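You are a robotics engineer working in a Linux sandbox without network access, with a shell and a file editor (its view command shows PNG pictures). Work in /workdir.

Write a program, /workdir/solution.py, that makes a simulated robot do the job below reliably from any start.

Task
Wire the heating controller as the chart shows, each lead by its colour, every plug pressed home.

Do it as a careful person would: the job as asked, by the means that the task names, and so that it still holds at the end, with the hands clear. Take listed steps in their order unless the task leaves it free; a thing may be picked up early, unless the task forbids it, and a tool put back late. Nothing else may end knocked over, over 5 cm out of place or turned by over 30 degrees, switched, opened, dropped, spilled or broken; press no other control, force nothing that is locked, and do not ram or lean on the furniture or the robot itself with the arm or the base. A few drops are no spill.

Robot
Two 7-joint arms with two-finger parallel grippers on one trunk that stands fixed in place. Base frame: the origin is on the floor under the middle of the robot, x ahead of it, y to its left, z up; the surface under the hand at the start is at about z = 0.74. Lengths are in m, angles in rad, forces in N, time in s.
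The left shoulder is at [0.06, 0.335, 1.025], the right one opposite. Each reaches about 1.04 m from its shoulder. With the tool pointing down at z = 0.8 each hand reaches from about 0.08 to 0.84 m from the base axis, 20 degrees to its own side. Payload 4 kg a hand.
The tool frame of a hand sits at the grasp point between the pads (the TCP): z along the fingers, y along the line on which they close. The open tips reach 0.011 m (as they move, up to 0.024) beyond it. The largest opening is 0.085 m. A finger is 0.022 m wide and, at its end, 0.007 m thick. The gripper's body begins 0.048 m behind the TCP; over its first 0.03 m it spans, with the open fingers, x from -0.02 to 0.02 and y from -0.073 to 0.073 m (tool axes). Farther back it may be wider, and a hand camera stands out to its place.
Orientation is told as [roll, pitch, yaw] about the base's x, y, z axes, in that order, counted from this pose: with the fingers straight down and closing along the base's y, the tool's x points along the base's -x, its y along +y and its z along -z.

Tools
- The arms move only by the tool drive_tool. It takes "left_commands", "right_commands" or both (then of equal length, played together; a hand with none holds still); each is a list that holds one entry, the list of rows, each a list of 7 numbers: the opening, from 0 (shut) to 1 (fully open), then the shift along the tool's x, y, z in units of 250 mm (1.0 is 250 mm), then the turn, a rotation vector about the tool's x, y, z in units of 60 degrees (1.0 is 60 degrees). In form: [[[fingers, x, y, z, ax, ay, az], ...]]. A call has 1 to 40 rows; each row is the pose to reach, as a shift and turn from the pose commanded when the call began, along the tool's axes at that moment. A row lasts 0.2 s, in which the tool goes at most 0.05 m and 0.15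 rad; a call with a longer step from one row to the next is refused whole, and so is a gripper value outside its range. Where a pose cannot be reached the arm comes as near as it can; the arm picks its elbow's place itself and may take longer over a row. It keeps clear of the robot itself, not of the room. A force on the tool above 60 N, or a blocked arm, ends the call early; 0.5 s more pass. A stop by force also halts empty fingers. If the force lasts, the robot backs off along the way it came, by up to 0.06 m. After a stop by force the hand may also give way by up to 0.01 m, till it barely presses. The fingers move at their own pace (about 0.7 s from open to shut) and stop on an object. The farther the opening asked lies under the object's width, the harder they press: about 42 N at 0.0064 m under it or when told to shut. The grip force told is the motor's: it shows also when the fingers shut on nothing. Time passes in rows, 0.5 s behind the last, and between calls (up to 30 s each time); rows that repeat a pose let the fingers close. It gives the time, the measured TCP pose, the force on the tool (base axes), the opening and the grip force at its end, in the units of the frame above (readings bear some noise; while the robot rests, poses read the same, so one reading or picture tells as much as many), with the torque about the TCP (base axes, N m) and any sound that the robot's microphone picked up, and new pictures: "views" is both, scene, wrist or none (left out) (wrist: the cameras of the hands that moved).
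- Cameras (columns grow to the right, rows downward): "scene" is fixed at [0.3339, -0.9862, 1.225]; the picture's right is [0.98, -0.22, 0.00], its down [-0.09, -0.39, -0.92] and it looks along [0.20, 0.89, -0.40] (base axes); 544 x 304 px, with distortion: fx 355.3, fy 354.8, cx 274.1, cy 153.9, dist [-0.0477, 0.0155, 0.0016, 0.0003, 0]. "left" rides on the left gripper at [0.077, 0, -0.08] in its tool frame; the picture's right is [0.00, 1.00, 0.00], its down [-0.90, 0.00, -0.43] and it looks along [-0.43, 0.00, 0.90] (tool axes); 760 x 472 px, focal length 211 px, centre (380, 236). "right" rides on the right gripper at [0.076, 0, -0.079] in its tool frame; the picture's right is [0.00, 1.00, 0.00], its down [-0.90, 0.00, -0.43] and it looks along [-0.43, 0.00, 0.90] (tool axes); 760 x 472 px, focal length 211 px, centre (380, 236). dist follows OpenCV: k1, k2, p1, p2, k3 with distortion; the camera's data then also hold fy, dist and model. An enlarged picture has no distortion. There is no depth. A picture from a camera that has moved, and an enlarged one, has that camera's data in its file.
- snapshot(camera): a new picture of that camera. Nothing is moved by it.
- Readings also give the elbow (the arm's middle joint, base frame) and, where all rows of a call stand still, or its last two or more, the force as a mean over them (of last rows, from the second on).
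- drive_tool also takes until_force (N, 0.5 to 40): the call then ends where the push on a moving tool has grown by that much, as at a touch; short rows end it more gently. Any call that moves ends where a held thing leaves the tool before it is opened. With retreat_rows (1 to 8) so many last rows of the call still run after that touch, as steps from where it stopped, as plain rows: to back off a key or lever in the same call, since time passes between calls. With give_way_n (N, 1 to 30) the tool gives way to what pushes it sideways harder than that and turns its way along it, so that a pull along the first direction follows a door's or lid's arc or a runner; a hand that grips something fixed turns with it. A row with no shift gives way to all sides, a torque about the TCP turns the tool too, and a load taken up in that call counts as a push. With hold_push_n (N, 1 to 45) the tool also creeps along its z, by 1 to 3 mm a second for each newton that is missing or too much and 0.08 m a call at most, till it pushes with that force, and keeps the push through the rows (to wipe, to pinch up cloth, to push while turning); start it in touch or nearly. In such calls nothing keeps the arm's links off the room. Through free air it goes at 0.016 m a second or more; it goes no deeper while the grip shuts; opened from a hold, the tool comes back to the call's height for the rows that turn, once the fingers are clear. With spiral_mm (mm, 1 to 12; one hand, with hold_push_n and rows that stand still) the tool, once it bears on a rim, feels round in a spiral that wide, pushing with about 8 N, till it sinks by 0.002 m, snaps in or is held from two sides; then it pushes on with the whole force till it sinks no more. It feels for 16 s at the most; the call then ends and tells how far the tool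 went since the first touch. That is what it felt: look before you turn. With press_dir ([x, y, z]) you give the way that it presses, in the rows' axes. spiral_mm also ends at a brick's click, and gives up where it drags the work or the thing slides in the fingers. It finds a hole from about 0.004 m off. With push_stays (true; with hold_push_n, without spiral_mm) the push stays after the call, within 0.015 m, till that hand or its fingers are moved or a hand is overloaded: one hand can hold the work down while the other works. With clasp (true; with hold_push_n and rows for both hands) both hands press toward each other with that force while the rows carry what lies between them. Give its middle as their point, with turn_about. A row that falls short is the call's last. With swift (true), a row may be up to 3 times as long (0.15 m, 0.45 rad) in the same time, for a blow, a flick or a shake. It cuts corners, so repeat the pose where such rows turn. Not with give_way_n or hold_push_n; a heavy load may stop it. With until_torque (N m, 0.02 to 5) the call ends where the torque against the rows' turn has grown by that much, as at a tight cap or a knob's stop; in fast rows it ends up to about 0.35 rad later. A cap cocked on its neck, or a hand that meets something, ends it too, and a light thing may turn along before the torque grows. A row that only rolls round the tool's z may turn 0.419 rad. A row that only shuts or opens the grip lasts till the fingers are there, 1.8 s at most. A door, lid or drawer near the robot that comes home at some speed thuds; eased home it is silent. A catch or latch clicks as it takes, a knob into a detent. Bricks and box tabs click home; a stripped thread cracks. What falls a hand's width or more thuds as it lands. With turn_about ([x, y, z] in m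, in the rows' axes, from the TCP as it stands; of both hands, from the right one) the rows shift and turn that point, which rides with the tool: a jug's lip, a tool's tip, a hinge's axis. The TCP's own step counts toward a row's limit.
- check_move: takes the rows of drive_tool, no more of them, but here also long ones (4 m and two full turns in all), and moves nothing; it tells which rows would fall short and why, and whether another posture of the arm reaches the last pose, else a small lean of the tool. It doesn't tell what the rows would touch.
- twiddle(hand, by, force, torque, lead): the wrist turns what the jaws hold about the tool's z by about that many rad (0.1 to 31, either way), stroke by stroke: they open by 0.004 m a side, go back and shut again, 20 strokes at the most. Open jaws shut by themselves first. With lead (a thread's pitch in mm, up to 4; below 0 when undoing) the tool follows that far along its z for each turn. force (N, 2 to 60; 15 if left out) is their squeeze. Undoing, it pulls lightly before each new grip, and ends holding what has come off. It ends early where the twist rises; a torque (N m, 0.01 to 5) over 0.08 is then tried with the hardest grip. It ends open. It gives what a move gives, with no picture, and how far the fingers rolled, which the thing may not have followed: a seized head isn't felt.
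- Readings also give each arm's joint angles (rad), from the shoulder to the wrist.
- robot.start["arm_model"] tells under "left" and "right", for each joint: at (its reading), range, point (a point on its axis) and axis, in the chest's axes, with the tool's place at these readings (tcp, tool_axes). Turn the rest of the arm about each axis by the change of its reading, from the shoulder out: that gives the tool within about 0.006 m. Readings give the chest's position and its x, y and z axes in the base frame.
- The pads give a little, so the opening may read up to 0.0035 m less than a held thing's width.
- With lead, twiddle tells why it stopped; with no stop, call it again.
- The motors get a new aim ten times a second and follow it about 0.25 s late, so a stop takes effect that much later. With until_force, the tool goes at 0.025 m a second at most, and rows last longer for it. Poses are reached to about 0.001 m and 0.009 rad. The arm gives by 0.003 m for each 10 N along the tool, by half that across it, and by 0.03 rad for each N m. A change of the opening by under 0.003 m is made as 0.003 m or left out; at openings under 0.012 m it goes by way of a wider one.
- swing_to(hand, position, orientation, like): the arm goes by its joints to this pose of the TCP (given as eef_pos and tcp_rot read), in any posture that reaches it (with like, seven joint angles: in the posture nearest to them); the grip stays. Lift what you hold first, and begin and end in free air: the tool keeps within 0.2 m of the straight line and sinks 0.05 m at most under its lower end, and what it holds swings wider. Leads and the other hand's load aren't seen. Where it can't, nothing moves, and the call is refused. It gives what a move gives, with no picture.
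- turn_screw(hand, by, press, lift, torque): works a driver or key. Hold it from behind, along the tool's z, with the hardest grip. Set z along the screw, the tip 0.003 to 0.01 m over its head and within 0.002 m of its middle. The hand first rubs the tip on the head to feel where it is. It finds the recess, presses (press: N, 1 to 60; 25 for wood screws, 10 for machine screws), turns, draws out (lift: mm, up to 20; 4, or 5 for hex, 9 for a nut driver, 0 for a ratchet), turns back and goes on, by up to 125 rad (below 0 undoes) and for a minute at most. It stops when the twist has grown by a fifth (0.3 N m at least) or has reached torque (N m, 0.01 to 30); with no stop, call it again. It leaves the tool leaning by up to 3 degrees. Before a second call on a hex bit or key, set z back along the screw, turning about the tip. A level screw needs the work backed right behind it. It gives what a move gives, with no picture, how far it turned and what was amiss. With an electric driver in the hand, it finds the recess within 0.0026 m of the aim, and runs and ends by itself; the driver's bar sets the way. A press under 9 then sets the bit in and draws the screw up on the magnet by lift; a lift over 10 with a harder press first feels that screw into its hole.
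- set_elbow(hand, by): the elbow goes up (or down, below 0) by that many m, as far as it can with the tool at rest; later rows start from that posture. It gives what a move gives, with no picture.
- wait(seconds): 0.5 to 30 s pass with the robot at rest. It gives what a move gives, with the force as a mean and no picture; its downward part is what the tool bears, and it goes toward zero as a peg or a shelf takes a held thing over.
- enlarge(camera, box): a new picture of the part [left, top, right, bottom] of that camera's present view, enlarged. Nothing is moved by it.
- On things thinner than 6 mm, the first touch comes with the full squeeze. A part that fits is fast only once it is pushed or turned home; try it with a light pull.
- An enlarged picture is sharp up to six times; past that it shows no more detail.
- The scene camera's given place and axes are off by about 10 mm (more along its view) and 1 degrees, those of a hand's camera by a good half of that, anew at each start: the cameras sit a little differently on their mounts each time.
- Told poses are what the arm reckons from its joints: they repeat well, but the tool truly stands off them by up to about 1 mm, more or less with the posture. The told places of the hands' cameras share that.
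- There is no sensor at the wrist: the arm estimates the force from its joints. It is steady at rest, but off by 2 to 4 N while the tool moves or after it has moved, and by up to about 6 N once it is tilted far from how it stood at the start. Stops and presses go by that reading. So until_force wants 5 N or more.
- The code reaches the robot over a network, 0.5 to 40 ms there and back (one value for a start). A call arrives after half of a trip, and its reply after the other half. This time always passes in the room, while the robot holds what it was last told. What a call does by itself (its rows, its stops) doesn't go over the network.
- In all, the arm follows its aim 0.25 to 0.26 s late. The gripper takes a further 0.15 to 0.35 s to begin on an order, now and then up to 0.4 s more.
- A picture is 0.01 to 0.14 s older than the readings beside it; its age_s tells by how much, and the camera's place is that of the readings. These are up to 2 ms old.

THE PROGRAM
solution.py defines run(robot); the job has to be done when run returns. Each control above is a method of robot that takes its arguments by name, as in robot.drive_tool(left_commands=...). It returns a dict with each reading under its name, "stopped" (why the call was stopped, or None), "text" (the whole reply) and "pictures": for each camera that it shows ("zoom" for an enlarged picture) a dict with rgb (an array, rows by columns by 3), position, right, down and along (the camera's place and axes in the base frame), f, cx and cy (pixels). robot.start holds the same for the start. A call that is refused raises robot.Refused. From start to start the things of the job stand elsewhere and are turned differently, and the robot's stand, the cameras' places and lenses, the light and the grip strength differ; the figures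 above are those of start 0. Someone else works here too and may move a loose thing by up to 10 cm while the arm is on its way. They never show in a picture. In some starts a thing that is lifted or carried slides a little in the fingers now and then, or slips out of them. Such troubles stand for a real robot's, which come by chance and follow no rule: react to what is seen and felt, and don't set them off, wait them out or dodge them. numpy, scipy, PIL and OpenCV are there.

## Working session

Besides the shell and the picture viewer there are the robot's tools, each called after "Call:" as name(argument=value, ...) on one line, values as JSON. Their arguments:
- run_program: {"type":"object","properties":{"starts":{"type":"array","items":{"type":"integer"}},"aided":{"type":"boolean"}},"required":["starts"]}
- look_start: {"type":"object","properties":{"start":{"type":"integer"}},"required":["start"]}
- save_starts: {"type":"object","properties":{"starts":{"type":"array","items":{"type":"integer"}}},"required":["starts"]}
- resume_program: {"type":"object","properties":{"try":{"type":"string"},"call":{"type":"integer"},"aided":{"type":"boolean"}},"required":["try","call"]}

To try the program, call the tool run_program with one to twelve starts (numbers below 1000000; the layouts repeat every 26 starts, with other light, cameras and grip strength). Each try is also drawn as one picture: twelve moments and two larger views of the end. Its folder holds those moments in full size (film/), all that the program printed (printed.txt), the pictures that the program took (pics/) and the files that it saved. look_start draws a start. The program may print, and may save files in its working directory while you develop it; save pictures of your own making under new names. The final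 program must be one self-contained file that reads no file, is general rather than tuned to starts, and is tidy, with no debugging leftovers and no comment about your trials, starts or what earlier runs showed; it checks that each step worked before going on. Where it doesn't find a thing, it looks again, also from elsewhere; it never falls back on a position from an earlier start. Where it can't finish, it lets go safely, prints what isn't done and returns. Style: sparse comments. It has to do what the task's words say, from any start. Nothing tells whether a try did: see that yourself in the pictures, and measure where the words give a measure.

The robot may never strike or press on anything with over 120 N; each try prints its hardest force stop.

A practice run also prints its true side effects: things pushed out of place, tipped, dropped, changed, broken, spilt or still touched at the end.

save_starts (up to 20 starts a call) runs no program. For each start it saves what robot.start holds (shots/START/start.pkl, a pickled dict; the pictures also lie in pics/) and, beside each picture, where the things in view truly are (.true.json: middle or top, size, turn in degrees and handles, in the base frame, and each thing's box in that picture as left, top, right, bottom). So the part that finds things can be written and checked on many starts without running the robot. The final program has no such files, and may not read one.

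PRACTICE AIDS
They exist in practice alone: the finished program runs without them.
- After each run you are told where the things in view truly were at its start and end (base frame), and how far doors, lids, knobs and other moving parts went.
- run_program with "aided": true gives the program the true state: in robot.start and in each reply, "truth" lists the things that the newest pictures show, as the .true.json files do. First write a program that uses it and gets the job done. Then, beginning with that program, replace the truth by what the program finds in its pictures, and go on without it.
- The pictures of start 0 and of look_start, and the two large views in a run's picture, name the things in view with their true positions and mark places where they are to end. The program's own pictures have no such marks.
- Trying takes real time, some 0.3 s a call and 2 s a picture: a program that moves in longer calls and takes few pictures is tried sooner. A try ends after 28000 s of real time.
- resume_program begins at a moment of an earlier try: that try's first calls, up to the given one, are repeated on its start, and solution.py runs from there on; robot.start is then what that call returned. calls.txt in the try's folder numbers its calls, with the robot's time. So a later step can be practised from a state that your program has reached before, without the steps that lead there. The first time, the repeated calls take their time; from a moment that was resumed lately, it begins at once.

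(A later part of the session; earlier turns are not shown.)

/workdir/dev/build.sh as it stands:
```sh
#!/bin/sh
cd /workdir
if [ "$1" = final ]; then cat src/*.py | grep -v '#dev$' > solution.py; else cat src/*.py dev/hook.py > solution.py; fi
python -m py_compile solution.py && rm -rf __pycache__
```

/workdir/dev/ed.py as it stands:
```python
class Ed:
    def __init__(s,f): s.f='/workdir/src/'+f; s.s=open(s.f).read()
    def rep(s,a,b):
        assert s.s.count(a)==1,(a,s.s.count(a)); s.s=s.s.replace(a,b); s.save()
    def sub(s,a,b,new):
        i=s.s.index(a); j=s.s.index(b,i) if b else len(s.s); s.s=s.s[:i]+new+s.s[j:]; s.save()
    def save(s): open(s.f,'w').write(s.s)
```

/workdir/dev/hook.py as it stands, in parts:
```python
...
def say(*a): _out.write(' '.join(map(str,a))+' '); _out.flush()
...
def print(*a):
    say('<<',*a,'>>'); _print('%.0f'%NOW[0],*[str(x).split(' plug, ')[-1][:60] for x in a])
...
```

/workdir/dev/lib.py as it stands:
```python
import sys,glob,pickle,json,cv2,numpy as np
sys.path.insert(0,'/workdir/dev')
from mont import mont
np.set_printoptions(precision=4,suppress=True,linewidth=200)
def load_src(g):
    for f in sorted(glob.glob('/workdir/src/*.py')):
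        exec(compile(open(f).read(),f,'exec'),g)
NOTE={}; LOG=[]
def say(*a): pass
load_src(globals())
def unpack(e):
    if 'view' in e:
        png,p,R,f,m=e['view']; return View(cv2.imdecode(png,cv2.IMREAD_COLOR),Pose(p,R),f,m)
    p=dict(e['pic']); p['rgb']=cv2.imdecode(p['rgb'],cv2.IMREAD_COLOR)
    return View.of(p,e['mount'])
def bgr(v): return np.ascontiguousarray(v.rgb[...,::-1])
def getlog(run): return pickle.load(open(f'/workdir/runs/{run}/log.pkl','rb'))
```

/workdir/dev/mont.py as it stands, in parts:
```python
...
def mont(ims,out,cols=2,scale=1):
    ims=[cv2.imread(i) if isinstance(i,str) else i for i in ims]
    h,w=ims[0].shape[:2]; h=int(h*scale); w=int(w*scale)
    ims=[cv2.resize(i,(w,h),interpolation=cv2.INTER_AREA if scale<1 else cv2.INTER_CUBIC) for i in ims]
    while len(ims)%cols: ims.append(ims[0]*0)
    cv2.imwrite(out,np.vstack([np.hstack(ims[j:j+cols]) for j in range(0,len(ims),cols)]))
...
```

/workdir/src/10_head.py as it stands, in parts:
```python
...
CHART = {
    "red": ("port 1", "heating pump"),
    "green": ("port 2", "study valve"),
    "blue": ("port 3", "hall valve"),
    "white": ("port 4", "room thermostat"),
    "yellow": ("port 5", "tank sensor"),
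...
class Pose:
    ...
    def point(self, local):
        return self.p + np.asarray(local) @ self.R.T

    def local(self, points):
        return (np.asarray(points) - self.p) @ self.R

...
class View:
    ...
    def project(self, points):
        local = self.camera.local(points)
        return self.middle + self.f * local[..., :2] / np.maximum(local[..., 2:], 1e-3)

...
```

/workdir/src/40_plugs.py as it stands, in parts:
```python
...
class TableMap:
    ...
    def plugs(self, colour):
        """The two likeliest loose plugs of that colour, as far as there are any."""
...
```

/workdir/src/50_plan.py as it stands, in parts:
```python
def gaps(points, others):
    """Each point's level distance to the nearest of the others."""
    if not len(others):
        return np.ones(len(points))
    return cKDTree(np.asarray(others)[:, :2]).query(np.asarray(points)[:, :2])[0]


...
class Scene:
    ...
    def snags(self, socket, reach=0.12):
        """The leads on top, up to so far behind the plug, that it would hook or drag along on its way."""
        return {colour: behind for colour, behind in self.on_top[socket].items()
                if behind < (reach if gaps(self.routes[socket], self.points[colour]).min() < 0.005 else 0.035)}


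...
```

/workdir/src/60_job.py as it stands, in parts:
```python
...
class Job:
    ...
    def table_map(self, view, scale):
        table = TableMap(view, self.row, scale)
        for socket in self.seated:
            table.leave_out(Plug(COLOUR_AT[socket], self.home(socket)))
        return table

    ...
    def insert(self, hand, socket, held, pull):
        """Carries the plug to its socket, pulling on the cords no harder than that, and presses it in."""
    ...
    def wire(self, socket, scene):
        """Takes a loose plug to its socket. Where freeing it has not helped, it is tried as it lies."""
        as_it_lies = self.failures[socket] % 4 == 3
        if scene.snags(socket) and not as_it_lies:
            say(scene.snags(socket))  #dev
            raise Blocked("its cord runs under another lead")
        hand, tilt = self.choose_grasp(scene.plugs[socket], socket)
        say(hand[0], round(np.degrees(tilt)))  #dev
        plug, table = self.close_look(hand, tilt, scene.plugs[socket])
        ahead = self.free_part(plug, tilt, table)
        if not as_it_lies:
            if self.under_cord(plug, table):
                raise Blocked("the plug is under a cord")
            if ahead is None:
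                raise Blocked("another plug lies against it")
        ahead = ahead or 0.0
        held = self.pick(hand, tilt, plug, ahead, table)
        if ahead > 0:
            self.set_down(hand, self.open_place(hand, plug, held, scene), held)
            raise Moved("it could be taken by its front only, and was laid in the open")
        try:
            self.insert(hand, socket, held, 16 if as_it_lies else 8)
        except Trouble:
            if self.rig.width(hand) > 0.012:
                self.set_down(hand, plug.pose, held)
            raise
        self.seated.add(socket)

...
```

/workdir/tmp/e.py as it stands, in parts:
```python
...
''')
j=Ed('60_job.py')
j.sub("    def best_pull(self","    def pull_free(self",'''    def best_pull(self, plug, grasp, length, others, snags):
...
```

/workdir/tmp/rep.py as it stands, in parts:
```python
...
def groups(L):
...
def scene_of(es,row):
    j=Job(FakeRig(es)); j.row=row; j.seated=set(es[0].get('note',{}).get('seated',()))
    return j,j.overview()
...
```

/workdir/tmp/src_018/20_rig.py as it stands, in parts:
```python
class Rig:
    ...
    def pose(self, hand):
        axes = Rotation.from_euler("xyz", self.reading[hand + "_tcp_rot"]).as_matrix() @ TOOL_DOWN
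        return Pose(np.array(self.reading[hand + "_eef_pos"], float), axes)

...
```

View /workdir/tmp/a.png

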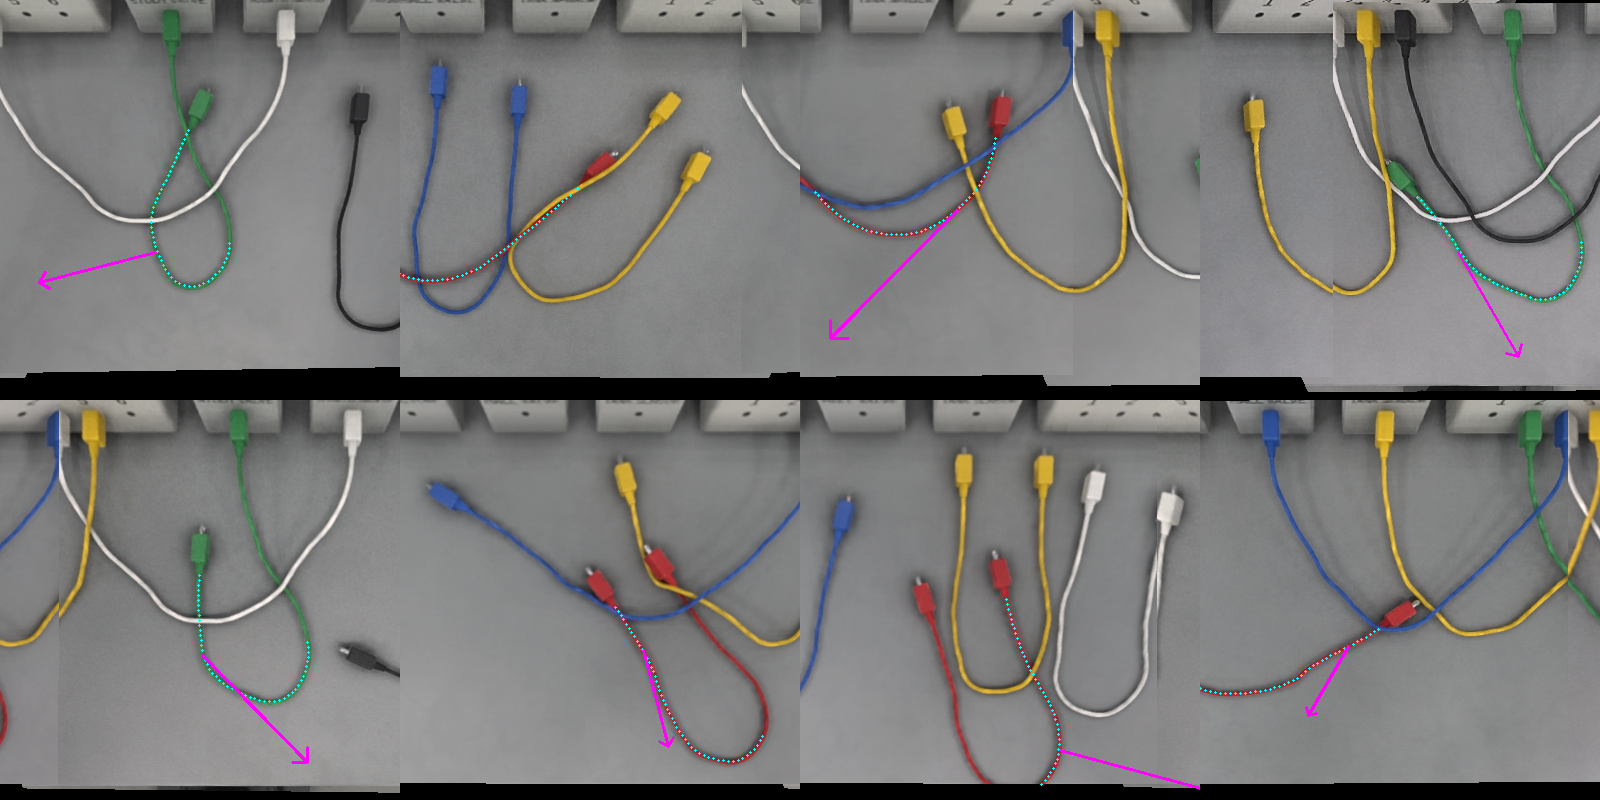

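```bash
cd /workdir && python - <<'E'
import sys; sys.path.insert(0,'dev')
from ed import Ed
j=Ed('60_job.py')
j.rep("say(scene.snags(socket))  #dev","say({k: round(1000 * float(v)) for k, v in scene.snags(socket).items()})  #dev")
E
sed -i "s/say('<<',\*a,'>>'); _print(.*/say('<<',*a,'>>'); (_print(*a) if str(a[0])[:4] in ('All ','Not ','Stop') else None)/" dev/hook.py && grep -n "say('<<'" dev/hook.py && dev/build.sh
```

```text
29:    say('<<',*a,'>>'); (_print(*a) if str(a[0])[:4] in ('All ','Not ','Stop') else None)
```

Call:
run_program(starts=[1040,1148,1175,1283,1202,1310,1256,1337,17,19], aided=true)

```text
start 1040: the program ran to its end; ended at 1193 s after 1218 calls; force stops 0; side effects: none; picture: runs/019_start1040/film.png
truly, at the start (base frame, m): red lead middle [0.4, 0.135, 0.743]; red lead plug middle [0.534, 0.108, 0.747], turned -119.0 degrees; red lead plug middle [0.496, 0.038, 0.747], turned -119.0 degrees; blue lead middle [0.393, 0.259, 0.743]; blue lead plug middle [0.53, 0.264, 0.747], turned -105.0 degrees; blue lead plug middle [0.51, 0.187, 0.747], turned -105.0 degrees; yellow lead middle [0.438, -0.127, 0.743]; yellow lead plug middle [0.521, -0.017, 0.747], turned -54.0 degrees; yellow lead plug middle [0.568, -0.082, 0.747], turned -54.0 degrees; green lead middle [0.477, -0.408, 0.745]; green lead plug middle [0.599, -0.349, 0.747], turned -82.0 degrees; green lead plug middle [0.61, -0.428, 0.747], turned -82.0 degrees; white lead middle [0.49, -0.238, 0.743]; white lead plug middle [0.6, -0.155, 0.747], turned -70.0 degrees; white lead plug middle [0.627, -0.23, 0.747], turned -70.0 degrees; black lead middle [0.356, -0.373, 0.742]
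truly, at the end (base frame, m): red lead middle [0.553, 0.093, 0.755]; red lead plug middle [0.66, 0.244, 0.774], turned -87.0 degrees; red lead plug middle [0.66, -0.064, 0.774], turned -94.0 degrees; blue lead middle [0.547, 0.006, 0.757]; blue lead plug middle [0.661, 0.14, 0.774], turned -90.0 degrees; blue lead plug middle [0.661, -0.133, 0.774], turned -90.0 degrees; yellow lead middle [0.541, -0.082, 0.755]; yellow lead plug middle [0.661, 0.035, 0.774], turned -90.0 degrees; yellow lead plug middle [0.661, -0.201, 0.774], turned -90.0 degrees; green lead middle [0.541, -0.218, 0.755]; green lead plug middle [0.661, -0.099, 0.774], turned -90.0 degrees; green lead plug middle [0.661, -0.335, 0.774], turned -91.0 degrees; white lead middle [0.55, -0.311, 0.755]; white lead plug middle [0.661, -0.167, 0.774], turned -90.0 degrees; white lead plug middle [0.661, -0.44, 0.774], turned -90.0 degrees; black lead middle [0.453, -0.131, 0.755]
Not done: black plug to outdoor sensor

start 1148: the program ran to its end; ended at 529 s after 341 calls; force stops 0; side effects: none; picture: runs/019_start1148/film.png
truly, at the start (base frame, m): red lead middle [0.471, 0.121, 0.744]; red lead plug middle [0.606, 0.101, 0.747], turned -116.0 degrees; red lead plug middle [0.57, 0.024, 0.749], turned -119.0 degrees; blue lead middle [0.528, 0.12, 0.745]; blue lead plug middle [0.616, 0.226, 0.747], turned -57.0 degrees; blue lead plug middle [0.659, 0.158, 0.747], turned -60.0 degrees; yellow lead middle [0.546, 0.007, 0.744]; yellow lead plug middle [0.682, 0.023, 0.747], turned -100.0 degrees; yellow lead plug middle [0.668, -0.056, 0.747], turned -100.0 degrees; green lead middle [0.448, -0.362, 0.744]; green lead plug middle [0.572, -0.329, 0.747], turned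 -95.0 degrees; green lead plug middle [0.585, -0.409, 0.747], turned -96.0 degrees; white lead middle [0.482, -0.261, 0.744]; white lead plug middle [0.606, -0.189, 0.747], turned -76.0 degrees; white lead plug middle [0.611, -0.268, 0.747], turned -73.0 degrees; black lead middle [0.47, -0.511, 0.743]
truly, at the end (base frame, m): red lead middle [0.605, 0.09, 0.756]; red lead plug middle [0.711, 0.244, 0.774], turned -89.0 degrees; red lead plug middle [0.71, -0.064, 0.774], turned -92.0 degrees; blue lead middle [0.598, -0.004, 0.757]; blue lead plug middle [0.711, 0.14, 0.774], turned -90.0 degrees; blue lead plug middle [0.711, -0.133, 0.774], turned -90.0 degrees; yellow lead middle [0.593, -0.088, 0.755]; yellow lead plug middle [0.711, 0.035, 0.774], turned -90.0 degrees; yellow lead plug middle [0.711, -0.201, 0.774], turned -91.0 degrees; green lead middle [0.591, -0.22, 0.755]; green lead plug middle [0.711, -0.099, 0.774], turned -90.0 degrees; green lead plug middle [0.711, -0.335, 0.774], turned -90.0 degrees; white lead middle [0.597, -0.303, 0.754]; white lead plug middle [0.711, -0.167, 0.774], turned -90.0 degrees; white lead plug middle [0.711, -0.44, 0.774], turned -90.0 degrees; black lead middle [0.605, -0.39, 0.756]
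All twelve plugs are home.

start 1175: the program ran to its end; ended at 598 s after 381 calls; force stops 0; side effects: none; picture: runs/019_start1175/film.png
truly, at the start (base frame, m): red lead middle [0.325, 0.167, 0.743]; red lead plug middle [0.437, 0.214, 0.747], turned -92.0 degrees; red lead plug middle [0.471, 0.136, 0.747], turned -98.0 degrees; blue lead middle [0.299, 0.295, 0.742]; blue lead plug middle [0.442, 0.334, 0.747], turned -87.0 degrees; blue lead plug middle [0.417, 0.259, 0.747], turned -85.0 degrees; yellow lead middle [0.401, 0.043, 0.743]; yellow lead plug middle [0.537, 0.028, 0.747], turned -113.0 degrees; yellow lead plug middle [0.506, -0.045, 0.747], turned -113.0 degrees; green lead middle [0.314, -0.12, 0.743]; green lead plug middle [0.451, -0.118, 0.747], turned -106.0 degrees; green lead plug middle [0.429, -0.195, 0.747], turned -106.0 degrees; white lead middle [0.393, -0.131, 0.743]; white lead plug middle [0.526, -0.116, 0.747], turned -96.0 degrees; white lead plug middle [0.517, -0.195, 0.747], turned -96.0 degrees; black lead middle [0.443, -0.396, 0.743]
truly, at the end (base frame, m): red lead middle [0.506, 0.188, 0.756]; red lead plug middle [0.611, 0.345, 0.774], turned -90.0 degrees; red lead plug middle [0.611, 0.035, 0.774], turned -90.0 degrees; blue lead middle [0.497, 0.105, 0.756]; blue lead plug middle [0.611, 0.24, 0.774], turned -90.0 degrees; blue lead plug middle [0.611, -0.033, 0.774], turned -90.0 degrees; yellow lead middle [0.491, 0.018, 0.754]; yellow lead plug middle [0.611, 0.135, 0.774], turned -90.0 degrees; yellow lead plug middle [0.611, -0.101, 0.774], turned -90.0 degrees; green lead middle [0.492, -0.123, 0.755]; green lead plug middle [0.611, 0.001, 0.774], turned -90.0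 degrees; green lead plug middle [0.611, -0.235, 0.774], turned -90.0 degrees; white lead middle [0.497, -0.2, 0.756]; white lead plug middle [0.611, -0.067, 0.774], turned -89.0 degrees; white lead plug middle [0.611, -0.34, 0.774], turned -90.0 degrees; black lead middle [0.505, -0.288, 0.756]
All twelve plugs are home.

start 1283: the program ran to its end; ended at 577 s after 360 calls; force stops 0; side effects: none; picture: runs/019_start1283/film.png
truly, at the start (base frame, m): red lead middle [0.401, 0.23, 0.744]; red lead plug middle [0.534, 0.246, 0.747], turned -99.0 degrees; red lead plug middle [0.524, 0.167, 0.747], turned -100.0 degrees; blue lead middle [0.38, 0.317, 0.744]; blue lead plug middle [0.499, 0.403, 0.747], turned -70.0 degrees; blue lead plug middle [0.51, 0.314, 0.748], turned -67.0 degrees; yellow lead middle [0.456, 0.025, 0.744]; yellow lead plug middle [0.572, 0.101, 0.747], turned -73.0 degrees; yellow lead plug middle [0.591, 0.026, 0.747], turned -74.0 degrees; green lead middle [0.372, -0.073, 0.743]; green lead plug middle [0.51, -0.073, 0.747], turned -108.0 degrees; green lead plug middle [0.486, -0.149, 0.747], turned -107.0 degrees; white lead middle [0.481, -0.054, 0.744]; white lead plug middle [0.617, -0.077, 0.747], turned -112.0 degrees; white lead plug middle [0.58, -0.147, 0.747], turned -117.0 degrees; black lead middle [0.485, -0.323, 0.743]
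truly, at the end (base frame, m): red lead middle [0.555, 0.24, 0.755]; red lead plug middle [0.661, 0.395, 0.774], turned -90.0 degrees; red lead plug middle [0.661, 0.085, 0.774], turned -90.0 degrees; blue lead middle [0.562, 0.153, 0.767]; blue lead plug middle [0.661, 0.017, 0.774], turned -90.0 degrees; blue lead plug middle [0.66, 0.29, 0.774], turned -89.0 degrees; yellow lead middle [0.543, 0.08, 0.757]; yellow lead plug middle [0.661, 0.185, 0.774], turned -90.0 degrees; yellow lead plug middle [0.661, -0.051, 0.774], turned -90.0 degrees; green lead middle [0.541, -0.067, 0.756]; green lead plug middle [0.661, 0.051, 0.774], turned -90.0 degrees; green lead plug middle [0.661, -0.185, 0.774], turned -91.0 degrees; white lead middle [0.546, -0.146, 0.754]; white lead plug middle [0.66, -0.018, 0.774], turned -86.0 degrees; white lead plug middle [0.66, -0.289, 0.774], turned -93.0 degrees; black lead middle [0.555, -0.24, 0.756]
All twelve plugs are home.

start 1202: the program ran to its end; ended at 597 s after 382 calls; force stops 0; side effects: none; picture: runs/019_start1202/film.png
truly, at the start (base frame, m): red lead middle [0.53, 0.283, 0.743]; red lead plug middle [0.653, 0.343, 0.747], turned -81.0 degrees; red lead plug middle [0.665, 0.263, 0.747], turned -81.0 degrees; blue lead middle [0.421, 0.47, 0.743]; blue lead plug middle [0.558, 0.465, 0.747], turned -109.0 degrees; blue lead plug middle [0.532, 0.389, 0.747], turned -109.0 degrees; yellow lead middle [0.476, 0.173, 0.743]; yellow lead plug middle [0.611, 0.148, 0.747], turned -117.0 degrees; yellow lead plug middle [0.574, 0.077, 0.747], turned -117.0 degrees; green lead middle [0.491, -0.071, 0.743]; green lead plug middle [0.618, -0.124, 0.747], turned -129.0 degrees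; green lead plug middle [0.567, -0.186, 0.747], turned -129.0 degrees; white lead middle [0.511, 0.047, 0.743]; white lead plug middle [0.65, 0.018, 0.747], turned -126.0 degrees; white lead plug middle [0.602, -0.046, 0.747], turned -126.0 degrees; black lead middle [0.42, -0.278, 0.743]
truly, at the end (base frame, m): red lead middle [0.606, 0.294, 0.756]; red lead plug middle [0.711, 0.445, 0.774], turned -89.0 degrees; red lead plug middle [0.711, 0.135, 0.774], turned -90.0 degrees; blue lead middle [0.597, 0.206, 0.758]; blue lead plug middle [0.711, 0.34, 0.774], turned -90.0 degrees; blue lead plug middle [0.711, 0.067, 0.774], turned -91.0 degrees; yellow lead middle [0.591, 0.117, 0.754]; yellow lead plug middle [0.711, 0.235, 0.774], turned -90.0 degrees; yellow lead plug middle [0.711, -0.001, 0.774], turned -90.0 degrees; green lead middle [0.595, -0.011, 0.755]; green lead plug middle [0.711, 0.101, 0.774], turned -90.0 degrees; green lead plug middle [0.711, -0.135, 0.774], turned -91.0 degrees; white lead middle [0.597, -0.109, 0.755]; white lead plug middle [0.711, 0.033, 0.774], turned -90.0 degrees; white lead plug middle [0.711, -0.24, 0.774], turned -90.0 degrees; black lead middle [0.605, -0.19, 0.757]
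All twelve plugs are home.

start 1310: the program ran to its end; ended at 495 s after 316 calls; force stops 0; side effects: none; picture: runs/019_start1310/film.png
truly, at the start (base frame, m): red lead middle [0.375, 0.123, 0.743]; red lead plug middle [0.512, 0.128, 0.747], turned -105.0 degrees; red lead plug middle [0.492, 0.051, 0.747], turned -105.0 degrees; blue lead middle [0.368, 0.285, 0.743]; blue lead plug middle [0.498, 0.329, 0.747], turned -88.0 degrees; blue lead plug middle [0.501, 0.249, 0.747], turned -88.0 degrees; yellow lead middle [0.461, -0.026, 0.743]; yellow lead plug middle [0.593, 0.011, 0.747], turned -91.0 degrees; yellow lead plug middle [0.592, -0.069, 0.747], turned -91.0 degrees; green lead middle [0.439, -0.297, 0.744]; green lead plug middle [0.575, -0.305, 0.747], turned -111.0 degrees; green lead plug middle [0.548, -0.381, 0.747], turned -110.0 degrees; white lead middle [0.494, -0.269, 0.743]; white lead plug middle [0.581, -0.16, 0.747], turned -60.0 degrees; white lead plug middle [0.624, -0.229, 0.747], turned -60.0 degrees; black lead middle [0.461, -0.422, 0.743]
truly, at the end (base frame, m): red lead middle [0.555, 0.141, 0.756]; red lead plug middle [0.661, 0.294, 0.774], turned -89.0 degrees; red lead plug middle [0.661, -0.015, 0.774], turned -91.0 degrees; blue lead middle [0.547, 0.053, 0.758]; blue lead plug middle [0.661, 0.19, 0.774], turned -90.0 degrees; blue lead plug middle [0.661, -0.083, 0.774], turned -90.0 degrees; yellow lead middle [0.541, -0.032, 0.754]; yellow lead plug middle [0.661, 0.085, 0.774], turned -90.0 degrees; yellow lead plug middle [0.661, -0.151, 0.774], turned -91.0 degrees; green lead middle [0.541, -0.173, 0.755]; green lead plug middle [0.661, -0.049, 0.774], turned -90.0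 degrees; green lead plug middle [0.661, -0.285, 0.774], turned -90.0 degrees; white lead middle [0.547, -0.25, 0.755]; white lead plug middle [0.661, -0.117, 0.774], turned -90.0 degrees; white lead plug middle [0.66, -0.39, 0.774], turned -90.0 degrees; black lead middle [0.555, -0.339, 0.757]
All twelve plugs are home.

start 1256: the program ran to its end; ended at 614 s after 391 calls; force stops 0; side effects: none; picture: runs/019_start1256/film.png
truly, at the start (base frame, m): red lead middle [0.448, 0.202, 0.745]; red lead plug middle [0.588, 0.251, 0.747], turned -84.0 degrees; red lead plug middle [0.569, 0.166, 0.747], turned -81.0 degrees; blue lead middle [0.532, 0.27, 0.743]; blue lead plug middle [0.672, 0.297, 0.747], turned -95.0 degrees; blue lead plug middle [0.653, 0.217, 0.747], turned -91.0 degrees; yellow lead middle [0.457, 0.111, 0.744]; yellow lead plug middle [0.58, 0.114, 0.748], turned -109.0 degrees; yellow lead plug middle [0.587, 0.039, 0.747], turned -107.0 degrees; green lead middle [0.512, -0.244, 0.743]; green lead plug middle [0.646, -0.212, 0.747], turned -93.0 degrees; green lead plug middle [0.641, -0.292, 0.747], turned -93.0 degrees; white lead middle [0.503, -0.075, 0.743]; white lead plug middle [0.64, -0.081, 0.747], turned -109.0 degrees; white lead plug middle [0.613, -0.157, 0.747], turned -109.0 degrees; black lead middle [0.511, -0.396, 0.743]
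truly, at the end (base frame, m): red lead middle [0.606, 0.233, 0.755]; red lead plug middle [0.711, 0.394, 0.774], turned -89.0 degrees; red lead plug middle [0.711, 0.085, 0.774], turned -90.0 degrees; blue lead middle [0.605, 0.168, 0.755]; blue lead plug middle [0.711, 0.289, 0.774], turned -89.0 degrees; blue lead plug middle [0.711, 0.017, 0.774], turned -90.0 degrees; yellow lead middle [0.591, 0.065, 0.756]; yellow lead plug middle [0.711, 0.185, 0.774], turned -90.0 degrees; yellow lead plug middle [0.711, -0.051, 0.774], turned -90.0 degrees; green lead middle [0.592, -0.064, 0.756]; green lead plug middle [0.711, 0.051, 0.774], turned -90.0 degrees; green lead plug middle [0.711, -0.185, 0.774], turned -90.0 degrees; white lead middle [0.597, -0.151, 0.755]; white lead plug middle [0.711, -0.018, 0.774], turned -89.0 degrees; white lead plug middle [0.711, -0.29, 0.774], turned -91.0 degrees; black lead middle [0.605, -0.24, 0.757]
All twelve plugs are home.

start 1337: the program ran to its end; ended at 622 s after 409 calls; force stops 0; side effects: none; picture: runs/019_start1337/film.png
truly, at the start (base frame, m): red lead middle [0.513, 0.126, 0.743]; red lead plug middle [0.647, 0.155, 0.747], turned -95.0 degrees; red lead plug middle [0.64, 0.076, 0.747], turned -95.0 degrees; blue lead middle [0.508, 0.28, 0.743]; blue lead plug middle [0.593, 0.387, 0.747], turned -55.0 degrees; blue lead plug middle [0.639, 0.322, 0.747], turned -55.0 degrees; yellow lead middle [0.495, 0.089, 0.744]; yellow lead plug middle [0.629, 0.12, 0.747], turned -94.0 degrees; yellow lead plug middle [0.623, 0.04, 0.747], turned -95.0 degrees; green lead middle [0.459, -0.253, 0.745]; green lead plug middle [0.566, -0.166, 0.747], turned -70.0 degrees; green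 lead plug middle [0.595, -0.241, 0.748], turned -66.0 degrees; white lead middle [0.508, -0.153, 0.743]; white lead plug middle [0.626, -0.078, 0.747], turned -74.0 degrees; white lead plug middle [0.642, -0.157, 0.747], turned -70.0 degrees; black lead middle [0.536, -0.35, 0.744]
truly, at the end (base frame, m): red lead middle [0.605, 0.24, 0.755]; red lead plug middle [0.711, 0.395, 0.774], turned -89.0 degrees; red lead plug middle [0.711, 0.085, 0.774], turned -91.0 degrees; blue lead middle [0.597, 0.154, 0.757]; blue lead plug middle [0.711, 0.29, 0.774], turned -90.0 degrees; blue lead plug middle [0.711, 0.017, 0.774], turned -90.0 degrees; yellow lead middle [0.591, 0.065, 0.755]; yellow lead plug middle [0.711, 0.185, 0.774], turned -89.0 degrees; yellow lead plug middle [0.711, -0.051, 0.774], turned -90.0 degrees; green lead middle [0.592, -0.076, 0.754]; green lead plug middle [0.711, 0.051, 0.774], turned -89.0 degrees; green lead plug middle [0.71, -0.185, 0.773], turned -90.0 degrees; white lead middle [0.597, -0.16, 0.757]; white lead plug middle [0.711, -0.017, 0.774], turned -90.0 degrees; white lead plug middle [0.71, -0.29, 0.775], turned -90.0 degrees; black lead middle [0.605, -0.24, 0.756]
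All twelve plugs are home.

start 17: the program ran to its end; ended at 552 s after 349 calls; force stops 0; side effects: none; picture: runs/019_start17/film.png
truly, at the start (base frame, m): red lead middle [0.394, 0.204, 0.743]; red lead plug middle [0.505, 0.283, 0.747], turned -72.0 degrees; red lead plug middle [0.531, 0.207, 0.747], turned -75.0 degrees; blue lead middle [0.473, 0.437, 0.743]; blue lead plug middle [0.61, 0.44, 0.747], turned -106.0 degrees; blue lead plug middle [0.588, 0.363, 0.747], turned -106.0 degrees; yellow lead middle [0.501, 0.205, 0.744]; yellow lead plug middle [0.633, 0.243, 0.747], turned -91.0 degrees; yellow lead plug middle [0.632, 0.163, 0.747], turned -91.0 degrees; green lead middle [0.458, -0.178, 0.743]; green lead plug middle [0.584, -0.124, 0.747], turned -84.0 degrees; green lead plug middle [0.593, -0.203, 0.747], turned -84.0 degrees; white lead middle [0.477, 0.099, 0.743]; white lead plug middle [0.616, 0.114, 0.747], turned -101.0 degrees; white lead plug middle [0.596, 0.036, 0.747], turned -104.0 degrees; black lead middle [0.332, -0.346, 0.741]
truly, at the end (base frame, m): red lead middle [0.555, 0.289, 0.757]; red lead plug middle [0.661, 0.445, 0.774], turned -90.0 degrees; red lead plug middle [0.661, 0.135, 0.774], turned -90.0 degrees; blue lead middle [0.547, 0.204, 0.756]; blue lead plug middle [0.661, 0.34, 0.774], turned -90.0 degrees; blue lead plug middle [0.661, 0.067, 0.774], turned -91.0 degrees; yellow lead middle [0.541, 0.117, 0.755]; yellow lead plug middle [0.661, 0.235, 0.774], turned -90.0 degrees; yellow lead plug middle [0.661, -0.001, 0.774], turned -90.0 degrees; green lead middle [0.541, -0.021, 0.756]; green lead plug middle [0.661, 0.101, 0.775], turned -90.0 degrees; green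 lead plug middle [0.661, -0.135, 0.774], turned -90.0 degrees; white lead middle [0.547, -0.101, 0.755]; white lead plug middle [0.661, 0.033, 0.774], turned -89.0 degrees; white lead plug middle [0.661, -0.24, 0.774], turned -91.0 degrees; black lead middle [0.555, -0.19, 0.756]
All twelve plugs are home.

start 19: the program ran to its end; ended at 497 s after 317 calls; force stops 0; side effects: none; picture: runs/019_start19/film.png
truly, at the start (base frame, m): red lead middle [0.443, 0.081, 0.743]; red lead plug middle [0.537, 0.18, 0.747], turned -61.0 degrees; red lead plug middle [0.576, 0.11, 0.748], turned -61.0 degrees; blue lead middle [0.515, 0.264, 0.743]; blue lead plug middle [0.652, 0.258, 0.747], turned -109.0 degrees; blue lead plug middle [0.626, 0.183, 0.747], turned -109.0 degrees; yellow lead middle [0.511, 0.044, 0.744]; yellow lead plug middle [0.647, 0.067, 0.747], turned -98.0 degrees; yellow lead plug middle [0.636, -0.012, 0.747], turned -98.0 degrees; green lead middle [0.443, -0.206, 0.744]; green lead plug middle [0.563, -0.131, 0.747], turned -74.0 degrees; green lead plug middle [0.576, -0.21, 0.747], turned -72.0 degrees; white lead middle [0.516, -0.13, 0.743]; white lead plug middle [0.67, -0.122, 0.747], turned -104.0 degrees; white lead plug middle [0.615, -0.192, 0.747], turned -88.0 degrees; black lead middle [0.41, -0.325, 0.743]
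truly, at the end (base frame, m): red lead middle [0.607, 0.193, 0.757]; red lead plug middle [0.711, 0.345, 0.774], turned -90.0 degrees; red lead plug middle [0.711, 0.035, 0.774], turned -90.0 degrees; blue lead middle [0.597, 0.103, 0.756]; blue lead plug middle [0.711, 0.24, 0.774], turned -90.0 degrees; blue lead plug middle [0.71, -0.033, 0.773], turned -90.0 degrees; yellow lead middle [0.592, 0.025, 0.754]; yellow lead plug middle [0.711, 0.135, 0.774], turned -89.0 degrees; yellow lead plug middle [0.711, -0.101, 0.774], turned -91.0 degrees; green lead middle [0.591, -0.123, 0.755]; green lead plug middle [0.711, 0.001, 0.774], turned -90.0 degrees; green lead plug middle [0.711, -0.235, 0.774], turned -90.0 degrees; white lead middle [0.597, -0.202, 0.754]; white lead plug middle [0.711, -0.067, 0.774], turned -89.0 degrees; white lead plug middle [0.711, -0.34, 0.774], turned -91.0 degrees; black lead middle [0.605, -0.29, 0.757]
All twelve plugs are home.
```

```bash
cd /workdir; sed 's/[a-z]* plug, [a-z 0-9]*: //g' runs/019_start1040/detail.txt | cut -c1-260 | head -34; echo ...; cat runs/019_*/detail.txt | grep -v inspect | grep -o '<< [^>]*>>' | sed 's/<< [a-z]* plug, [^:]*: //; s/\[[ -].*//; s/{.*//' | sort | uniq -c | sort -rn
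```

```text
37 port 2 (0.4/6.2) r 15 a0 c2 w15.2 [1.0 -0.1 -1 0.56] 5.5/13N 1.1/24N snap 
77 study v (0.0/7.3) r 15 a0 c2 w15.2 [-1.0 -0.4 -0 0.59] 4.6/9N -1.0/20N snap 
109 outdoor (1.0/6.3) r 15 << the fingers met something beside the plug >> tug [-0.041  0.001] [-0.069 -0.04 ] w2.9 
142 room th (1.2/5.5) {'green': 116} << its cord runs under another lead >> tug [-0.17  -0.002] [-0.1  0. ] w2.9 
168 port 4 (0.1/4.7) r 15 a0 c2 w15.2 [-0.2 0.1 1 0.60] 4.9/9N -0.3/21N snap 
199 port 6 (0.4/4.4) r 15 a0 c5 w14.7 [0.6 -0.1 -0 0.70] 5.6/10N 0.6/22N snap 
234 heating (0.2/4.1) l 15 a0 c2 w15.2 [-0.4 -0.4 -0 0.58] 4.3/10N -0.7/20N snap 
267 tank se (0.1/3.9) l 15 a0 c2 w14.7 [0.1 0.2 0 0.52] 5.1/10N 0.2/20N snap 
298 room th (1.4/4.4) {'green': 41} << its cord runs under another lead >> tug [-0.108  0.023] [-0.01   0.039] w3.2 
319 room th (1.3/5.0) {'green': 38} << its cord runs under another lead >> tug [-0.108  0.004] [-0.09   0.156] w3.2 
359 outdoor (0.0/3.6) r 15 << the plug is not where it was seen >> << the cord cannot be taken either >> 
384 outdoor (0.0/3.6) << no hand can take the plug where it lies >> << the cord cannot be taken either >> 
399 port 1 (0.4/5.3) r 15 a0 c5 w14.7 [0.1 -0.1 -0 0.57] 5.1/10N -0.0/20N snap 
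448 hall va (0.2/4.6) l 15 a0 c2 w15.2 [0.0 -0.4 -1 0.55] 5.0/10N -0.1/23N snap 
492 port 3 (1.0/7.0) {'red': 1} << its cord runs under another lead >> tug [-0.061  0.002] [-0.077  0.021] w3.2 
525 outdoor (0.0/3.2) << no hand can take the plug where it lies >> << the cord cannot be taken either >> 
539 room th (0.1/3.4) r 15 a0 c2 w15.2 [-0.3 0.6 0 0.59] 5.2/9N -0.2/23N snap 
592 port 5 (3.2/3.3) r 15 << the plug is under a cord >> tug [-0.041 -0.001] [-0.052  0.03 ] w2.9 
630 port 5 (0.9/0.9) r 15 a0 c2 w14.7 [0.0 0.1 -0 0.55] 5.2/12N 0.2/22N snap 
671 port 3 (0.0/1.0) r 15 a0 c2 w14.7 [-0.1 -0.6 -1 0.57] 5.0/8N -0.5/22N snap 
721 outdoor (0.0/0.0) << no hand can take the plug where it lies >> << the cord cannot be taken either >> 
734 outdoor (1.4/1.4) {'yellow': 25} << its cord runs under another lead >> tug [-0.078 -0.01 ] [-0.097 -0.026] w3.2 << tug stopped [ 2.  1. -0.] [-0.022 -0.007  0.011] >> 
763 outdoor (0.0/0.0) << no hand can take the plug where it lies >> << the cord cannot be taken either >> 
775 outdoor (0.0/0.0) << no hand can take the plug where it lies >> << the cord cannot be taken either >> 
788 outdoor (0.0/0.0) << no hand can take the plug where it lies >> << the cord cannot be taken either >> 
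801 outdoor (0.0/0.0) << no hand can take the plug where it lies >> << the cord cannot be taken either >> 
814 outdoor (0.0/0.0) << no hand can take the plug where it lies >> << the cord cannot be taken either >> 
827 outdoor (0.0/0.0) << no hand can take the plug where it lies >> << the cord cannot be taken either >> 
840 outdoor (0.0/0.0) << no hand can take the plug where it lies >> << the cord cannot be taken either >> 
853 outdoor (0.0/0.0) << no hand can take the plug where it lies >> << the cord cannot be taken either >> 
866 outdoor (0.0/0.0) << no hand can take the plug where it lies >> << the cord cannot be taken either >> 
878 outdoor (0.0/0.0) << no hand can take the plug where it lies >> << the cord cannot be taken either >> 
892 outdoor (0.0/0.0) << no hand can take the plug where it lies >> << the cord cannot be taken either >> 
...
     33 the cord cannot be taken either >>
     33 its cord runs under another lead >>
     31 no hand can take the plug where it lies >>
      5 the plug is under a cord >>
      4 << tug stopped 
      2 the plug is not where it was seen >>
      2 another plug lies against it >>
      1 the fingers met something beside the plug >>
      1 it could be taken by its front only, and was laid in the open >>
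      1 << tug stopped [2. 2. 1.] 
      1 << heard ['pop'] >>
```

```bash
cd /workdir && python dev/ov.py 019_start1040 2,3,4,6,9,10,11,12,20 0.15 -0.5
```

```text
(no output)
```

View /workdir/tmp/a.png

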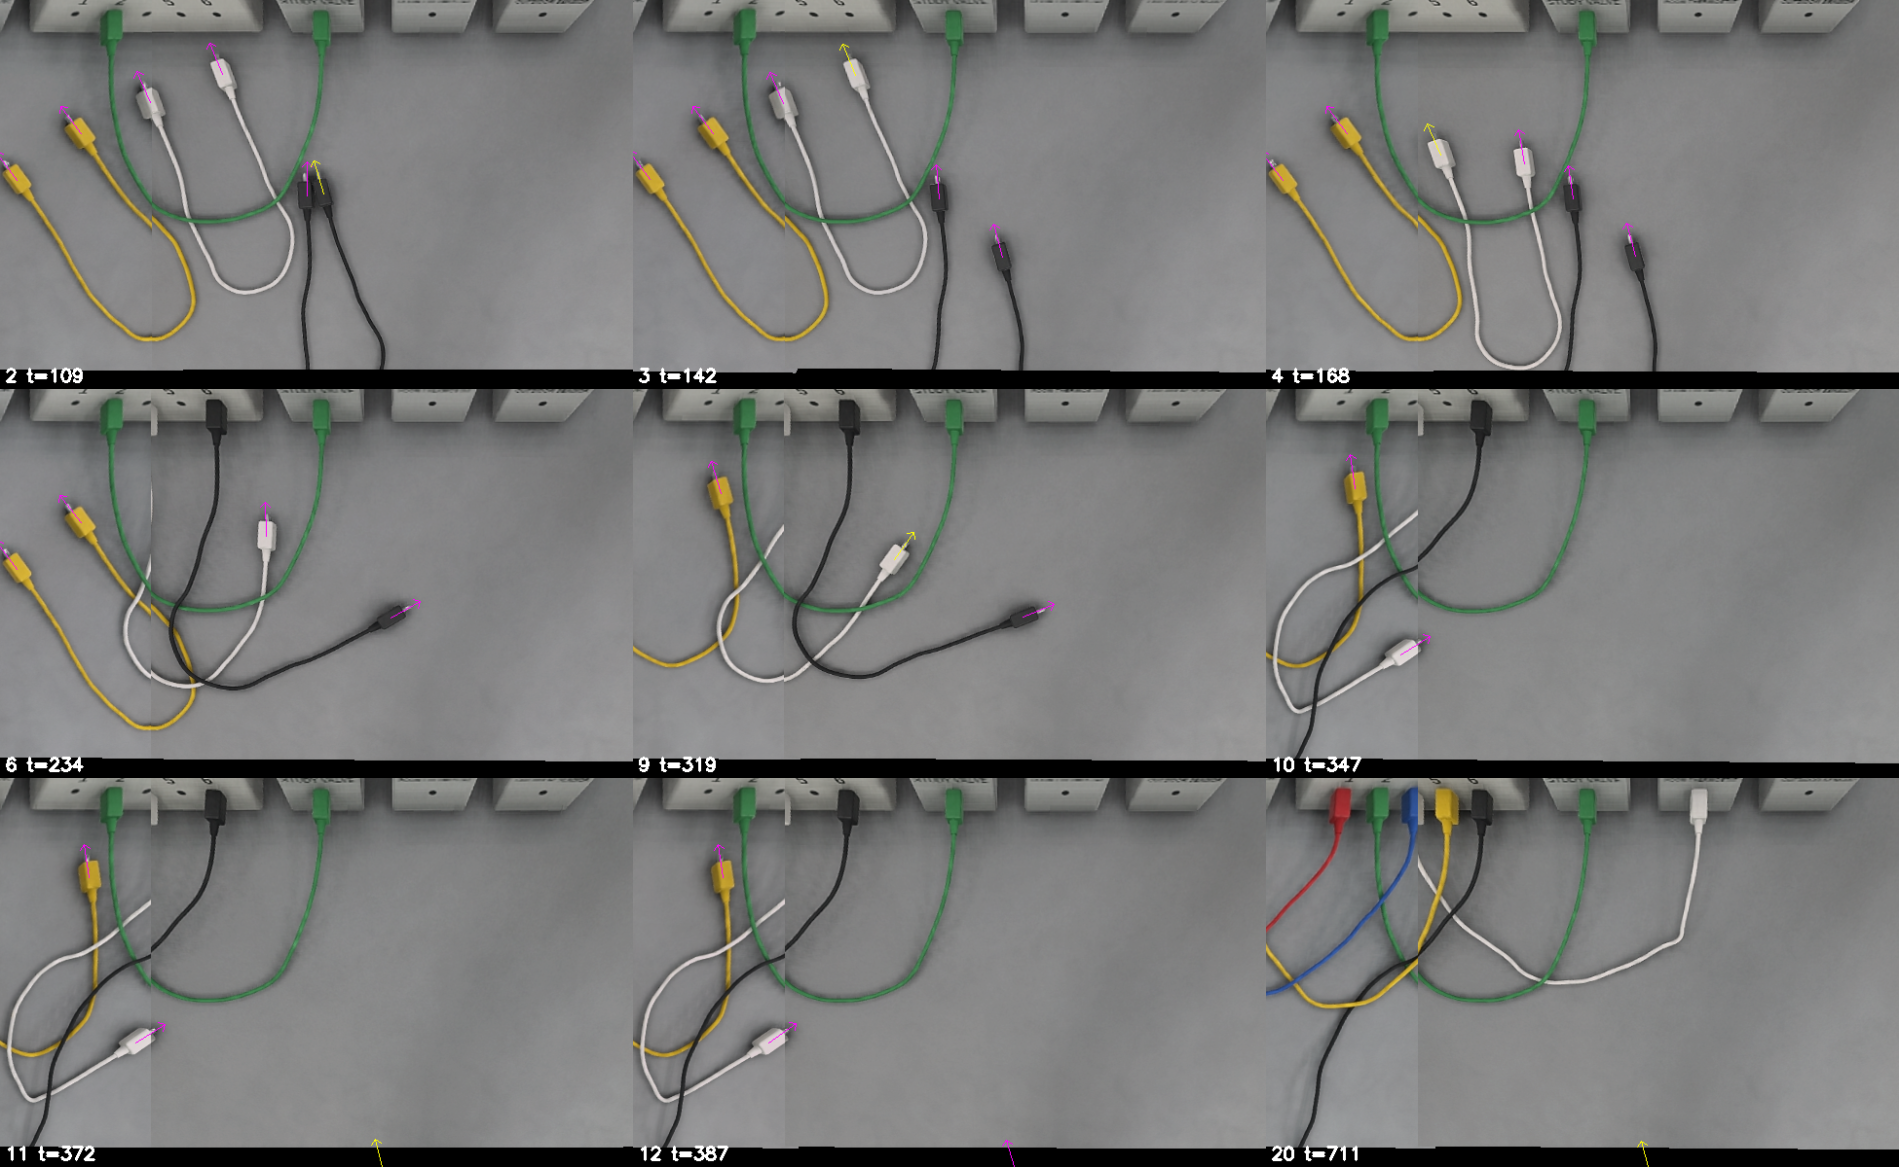

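```bash
cd /workdir && cat > tmp/harm.py <<'E'
import sys,os; sys.path.insert(0,'tmp')
from rep import *
rows=[]
for d in sorted(glob.glob('runs/01[679]_*')):
    run=os.path.basename(d); L=getlog(run); G=groups(L); row=Pose(*L['row']); prev=None
    for g,g2 in zip(G,G[1:]):
        s=L['scenes'].get(g[0]['note'].get('n'),{}).get('socket'); a=g[0]['note']['seated']; b=g2[0]['note']['seated']
        if s is None or s not in b: prev=None; continue
        sc=prev or scene_of(g[:2],row)[1]; prev=None
        if s not in sc.plugs or not sc.on_top[s]: continue
        prev=sc2=scene_of(g2[:2],row)[1]
        for m,dist in sc.on_top[s].items():
            cross=gaps(sc.routes[s],sc.points[m]).min()<0.005
            moved=np.percentile(gaps(sc.points[m],sc2.points[m]),95)
            rows.append((len(a&set(CHART[m])),bool(cross),round(dist*1000),round(moved*1000)))
import itertools
for k,g in itertools.groupby(sorted(rows),key=lambda r:r[:2]): print(k,' '.join('%d:%d'%r[2:] for r in g))
E
timeout 570 python tmp/harm.py
```

```text
(no output)
```

```bash
cd /workdir && (time python tmp/harm.py) > tmp/harm.txt 2>&1; cat tmp/harm.txt
```

```text
(0, False) 63:71 128:12 129:9 137:7 137:12 139:8 156:11 176:68 181:10 194:97 198:97 233:1
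(1, False) 2:39 16:33 22:31 35:11 42:17 44:1 49:19 57:12 58:97 61:52 63:15 74:43 77:2 80:68 83:1 90:8 90:30 93:11 113:42 116:1 126:1 128:22 130:47 140:39 140:74 144:3 169:2 172:14 174:9 176:2 213:3 230:1
(1, True) 43:53 86:17 127:67 140:20 146:27 154:52 216:37
(2, False) -7:16 3:1 3:1 19:7 39:9 41:4 43:7 45:4 46:4 49:1 49:2 61:1 66:1 69:3 71:2 80:31 88:3 110:1 114:2 131:1 165:1 184:16
(2, True) -8:149 14:6 17:18 17:22 32:11 35:54 45:49 48:22 53:2 60:10 62:25 68:6 72:24 77:20 77:20 83:10 84:6 89:34 109:38 117:49 118:39 126:12 142:31 156:1

real	9m12.964s
user	9m13.768s
sys	0m5.898s
```

```bash
cd /workdir && cat > tmp/g.py <<'E'
import sys; sys.path.insert(0,'tmp')
from rep import *
L=getlog(sys.argv[1]); g=groups(L)[int(sys.argv[2])]; row=Pose(*L['row']); print(row.p,len(g))
ims=[]; j=Job(None); j.row=row; j.seated=set(g[0]['note']['seated'])
for i in map(int,sys.argv[3].split(',')):
    e=g[i]; v=unpack(e); im=bgr(v); t=j.table_map(v,0.001)
    for p in t.plugs(sys.argv[4]):
        a,b=v.project(p.pose.point([[0,0,0],[0.03,0,0]])).astype(int); cv2.arrowedLine(im,a,b,(255,0,255),1); print(i,row.local(p.pose.p),round(p.quality,2))
    ims.append(im)
mont(ims,'tmp/a.png',3,0.7)
E
python tmp/g.py 019_start1040 20 0,1,2,3,8,9 black
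```

```text
[ 0.675  -0.151   0.7736] 10
8 [-0.3744  0.3346 -0.0261] 0.25
9 [-0.3773 -0.2439 -0.0261] 0.34
```

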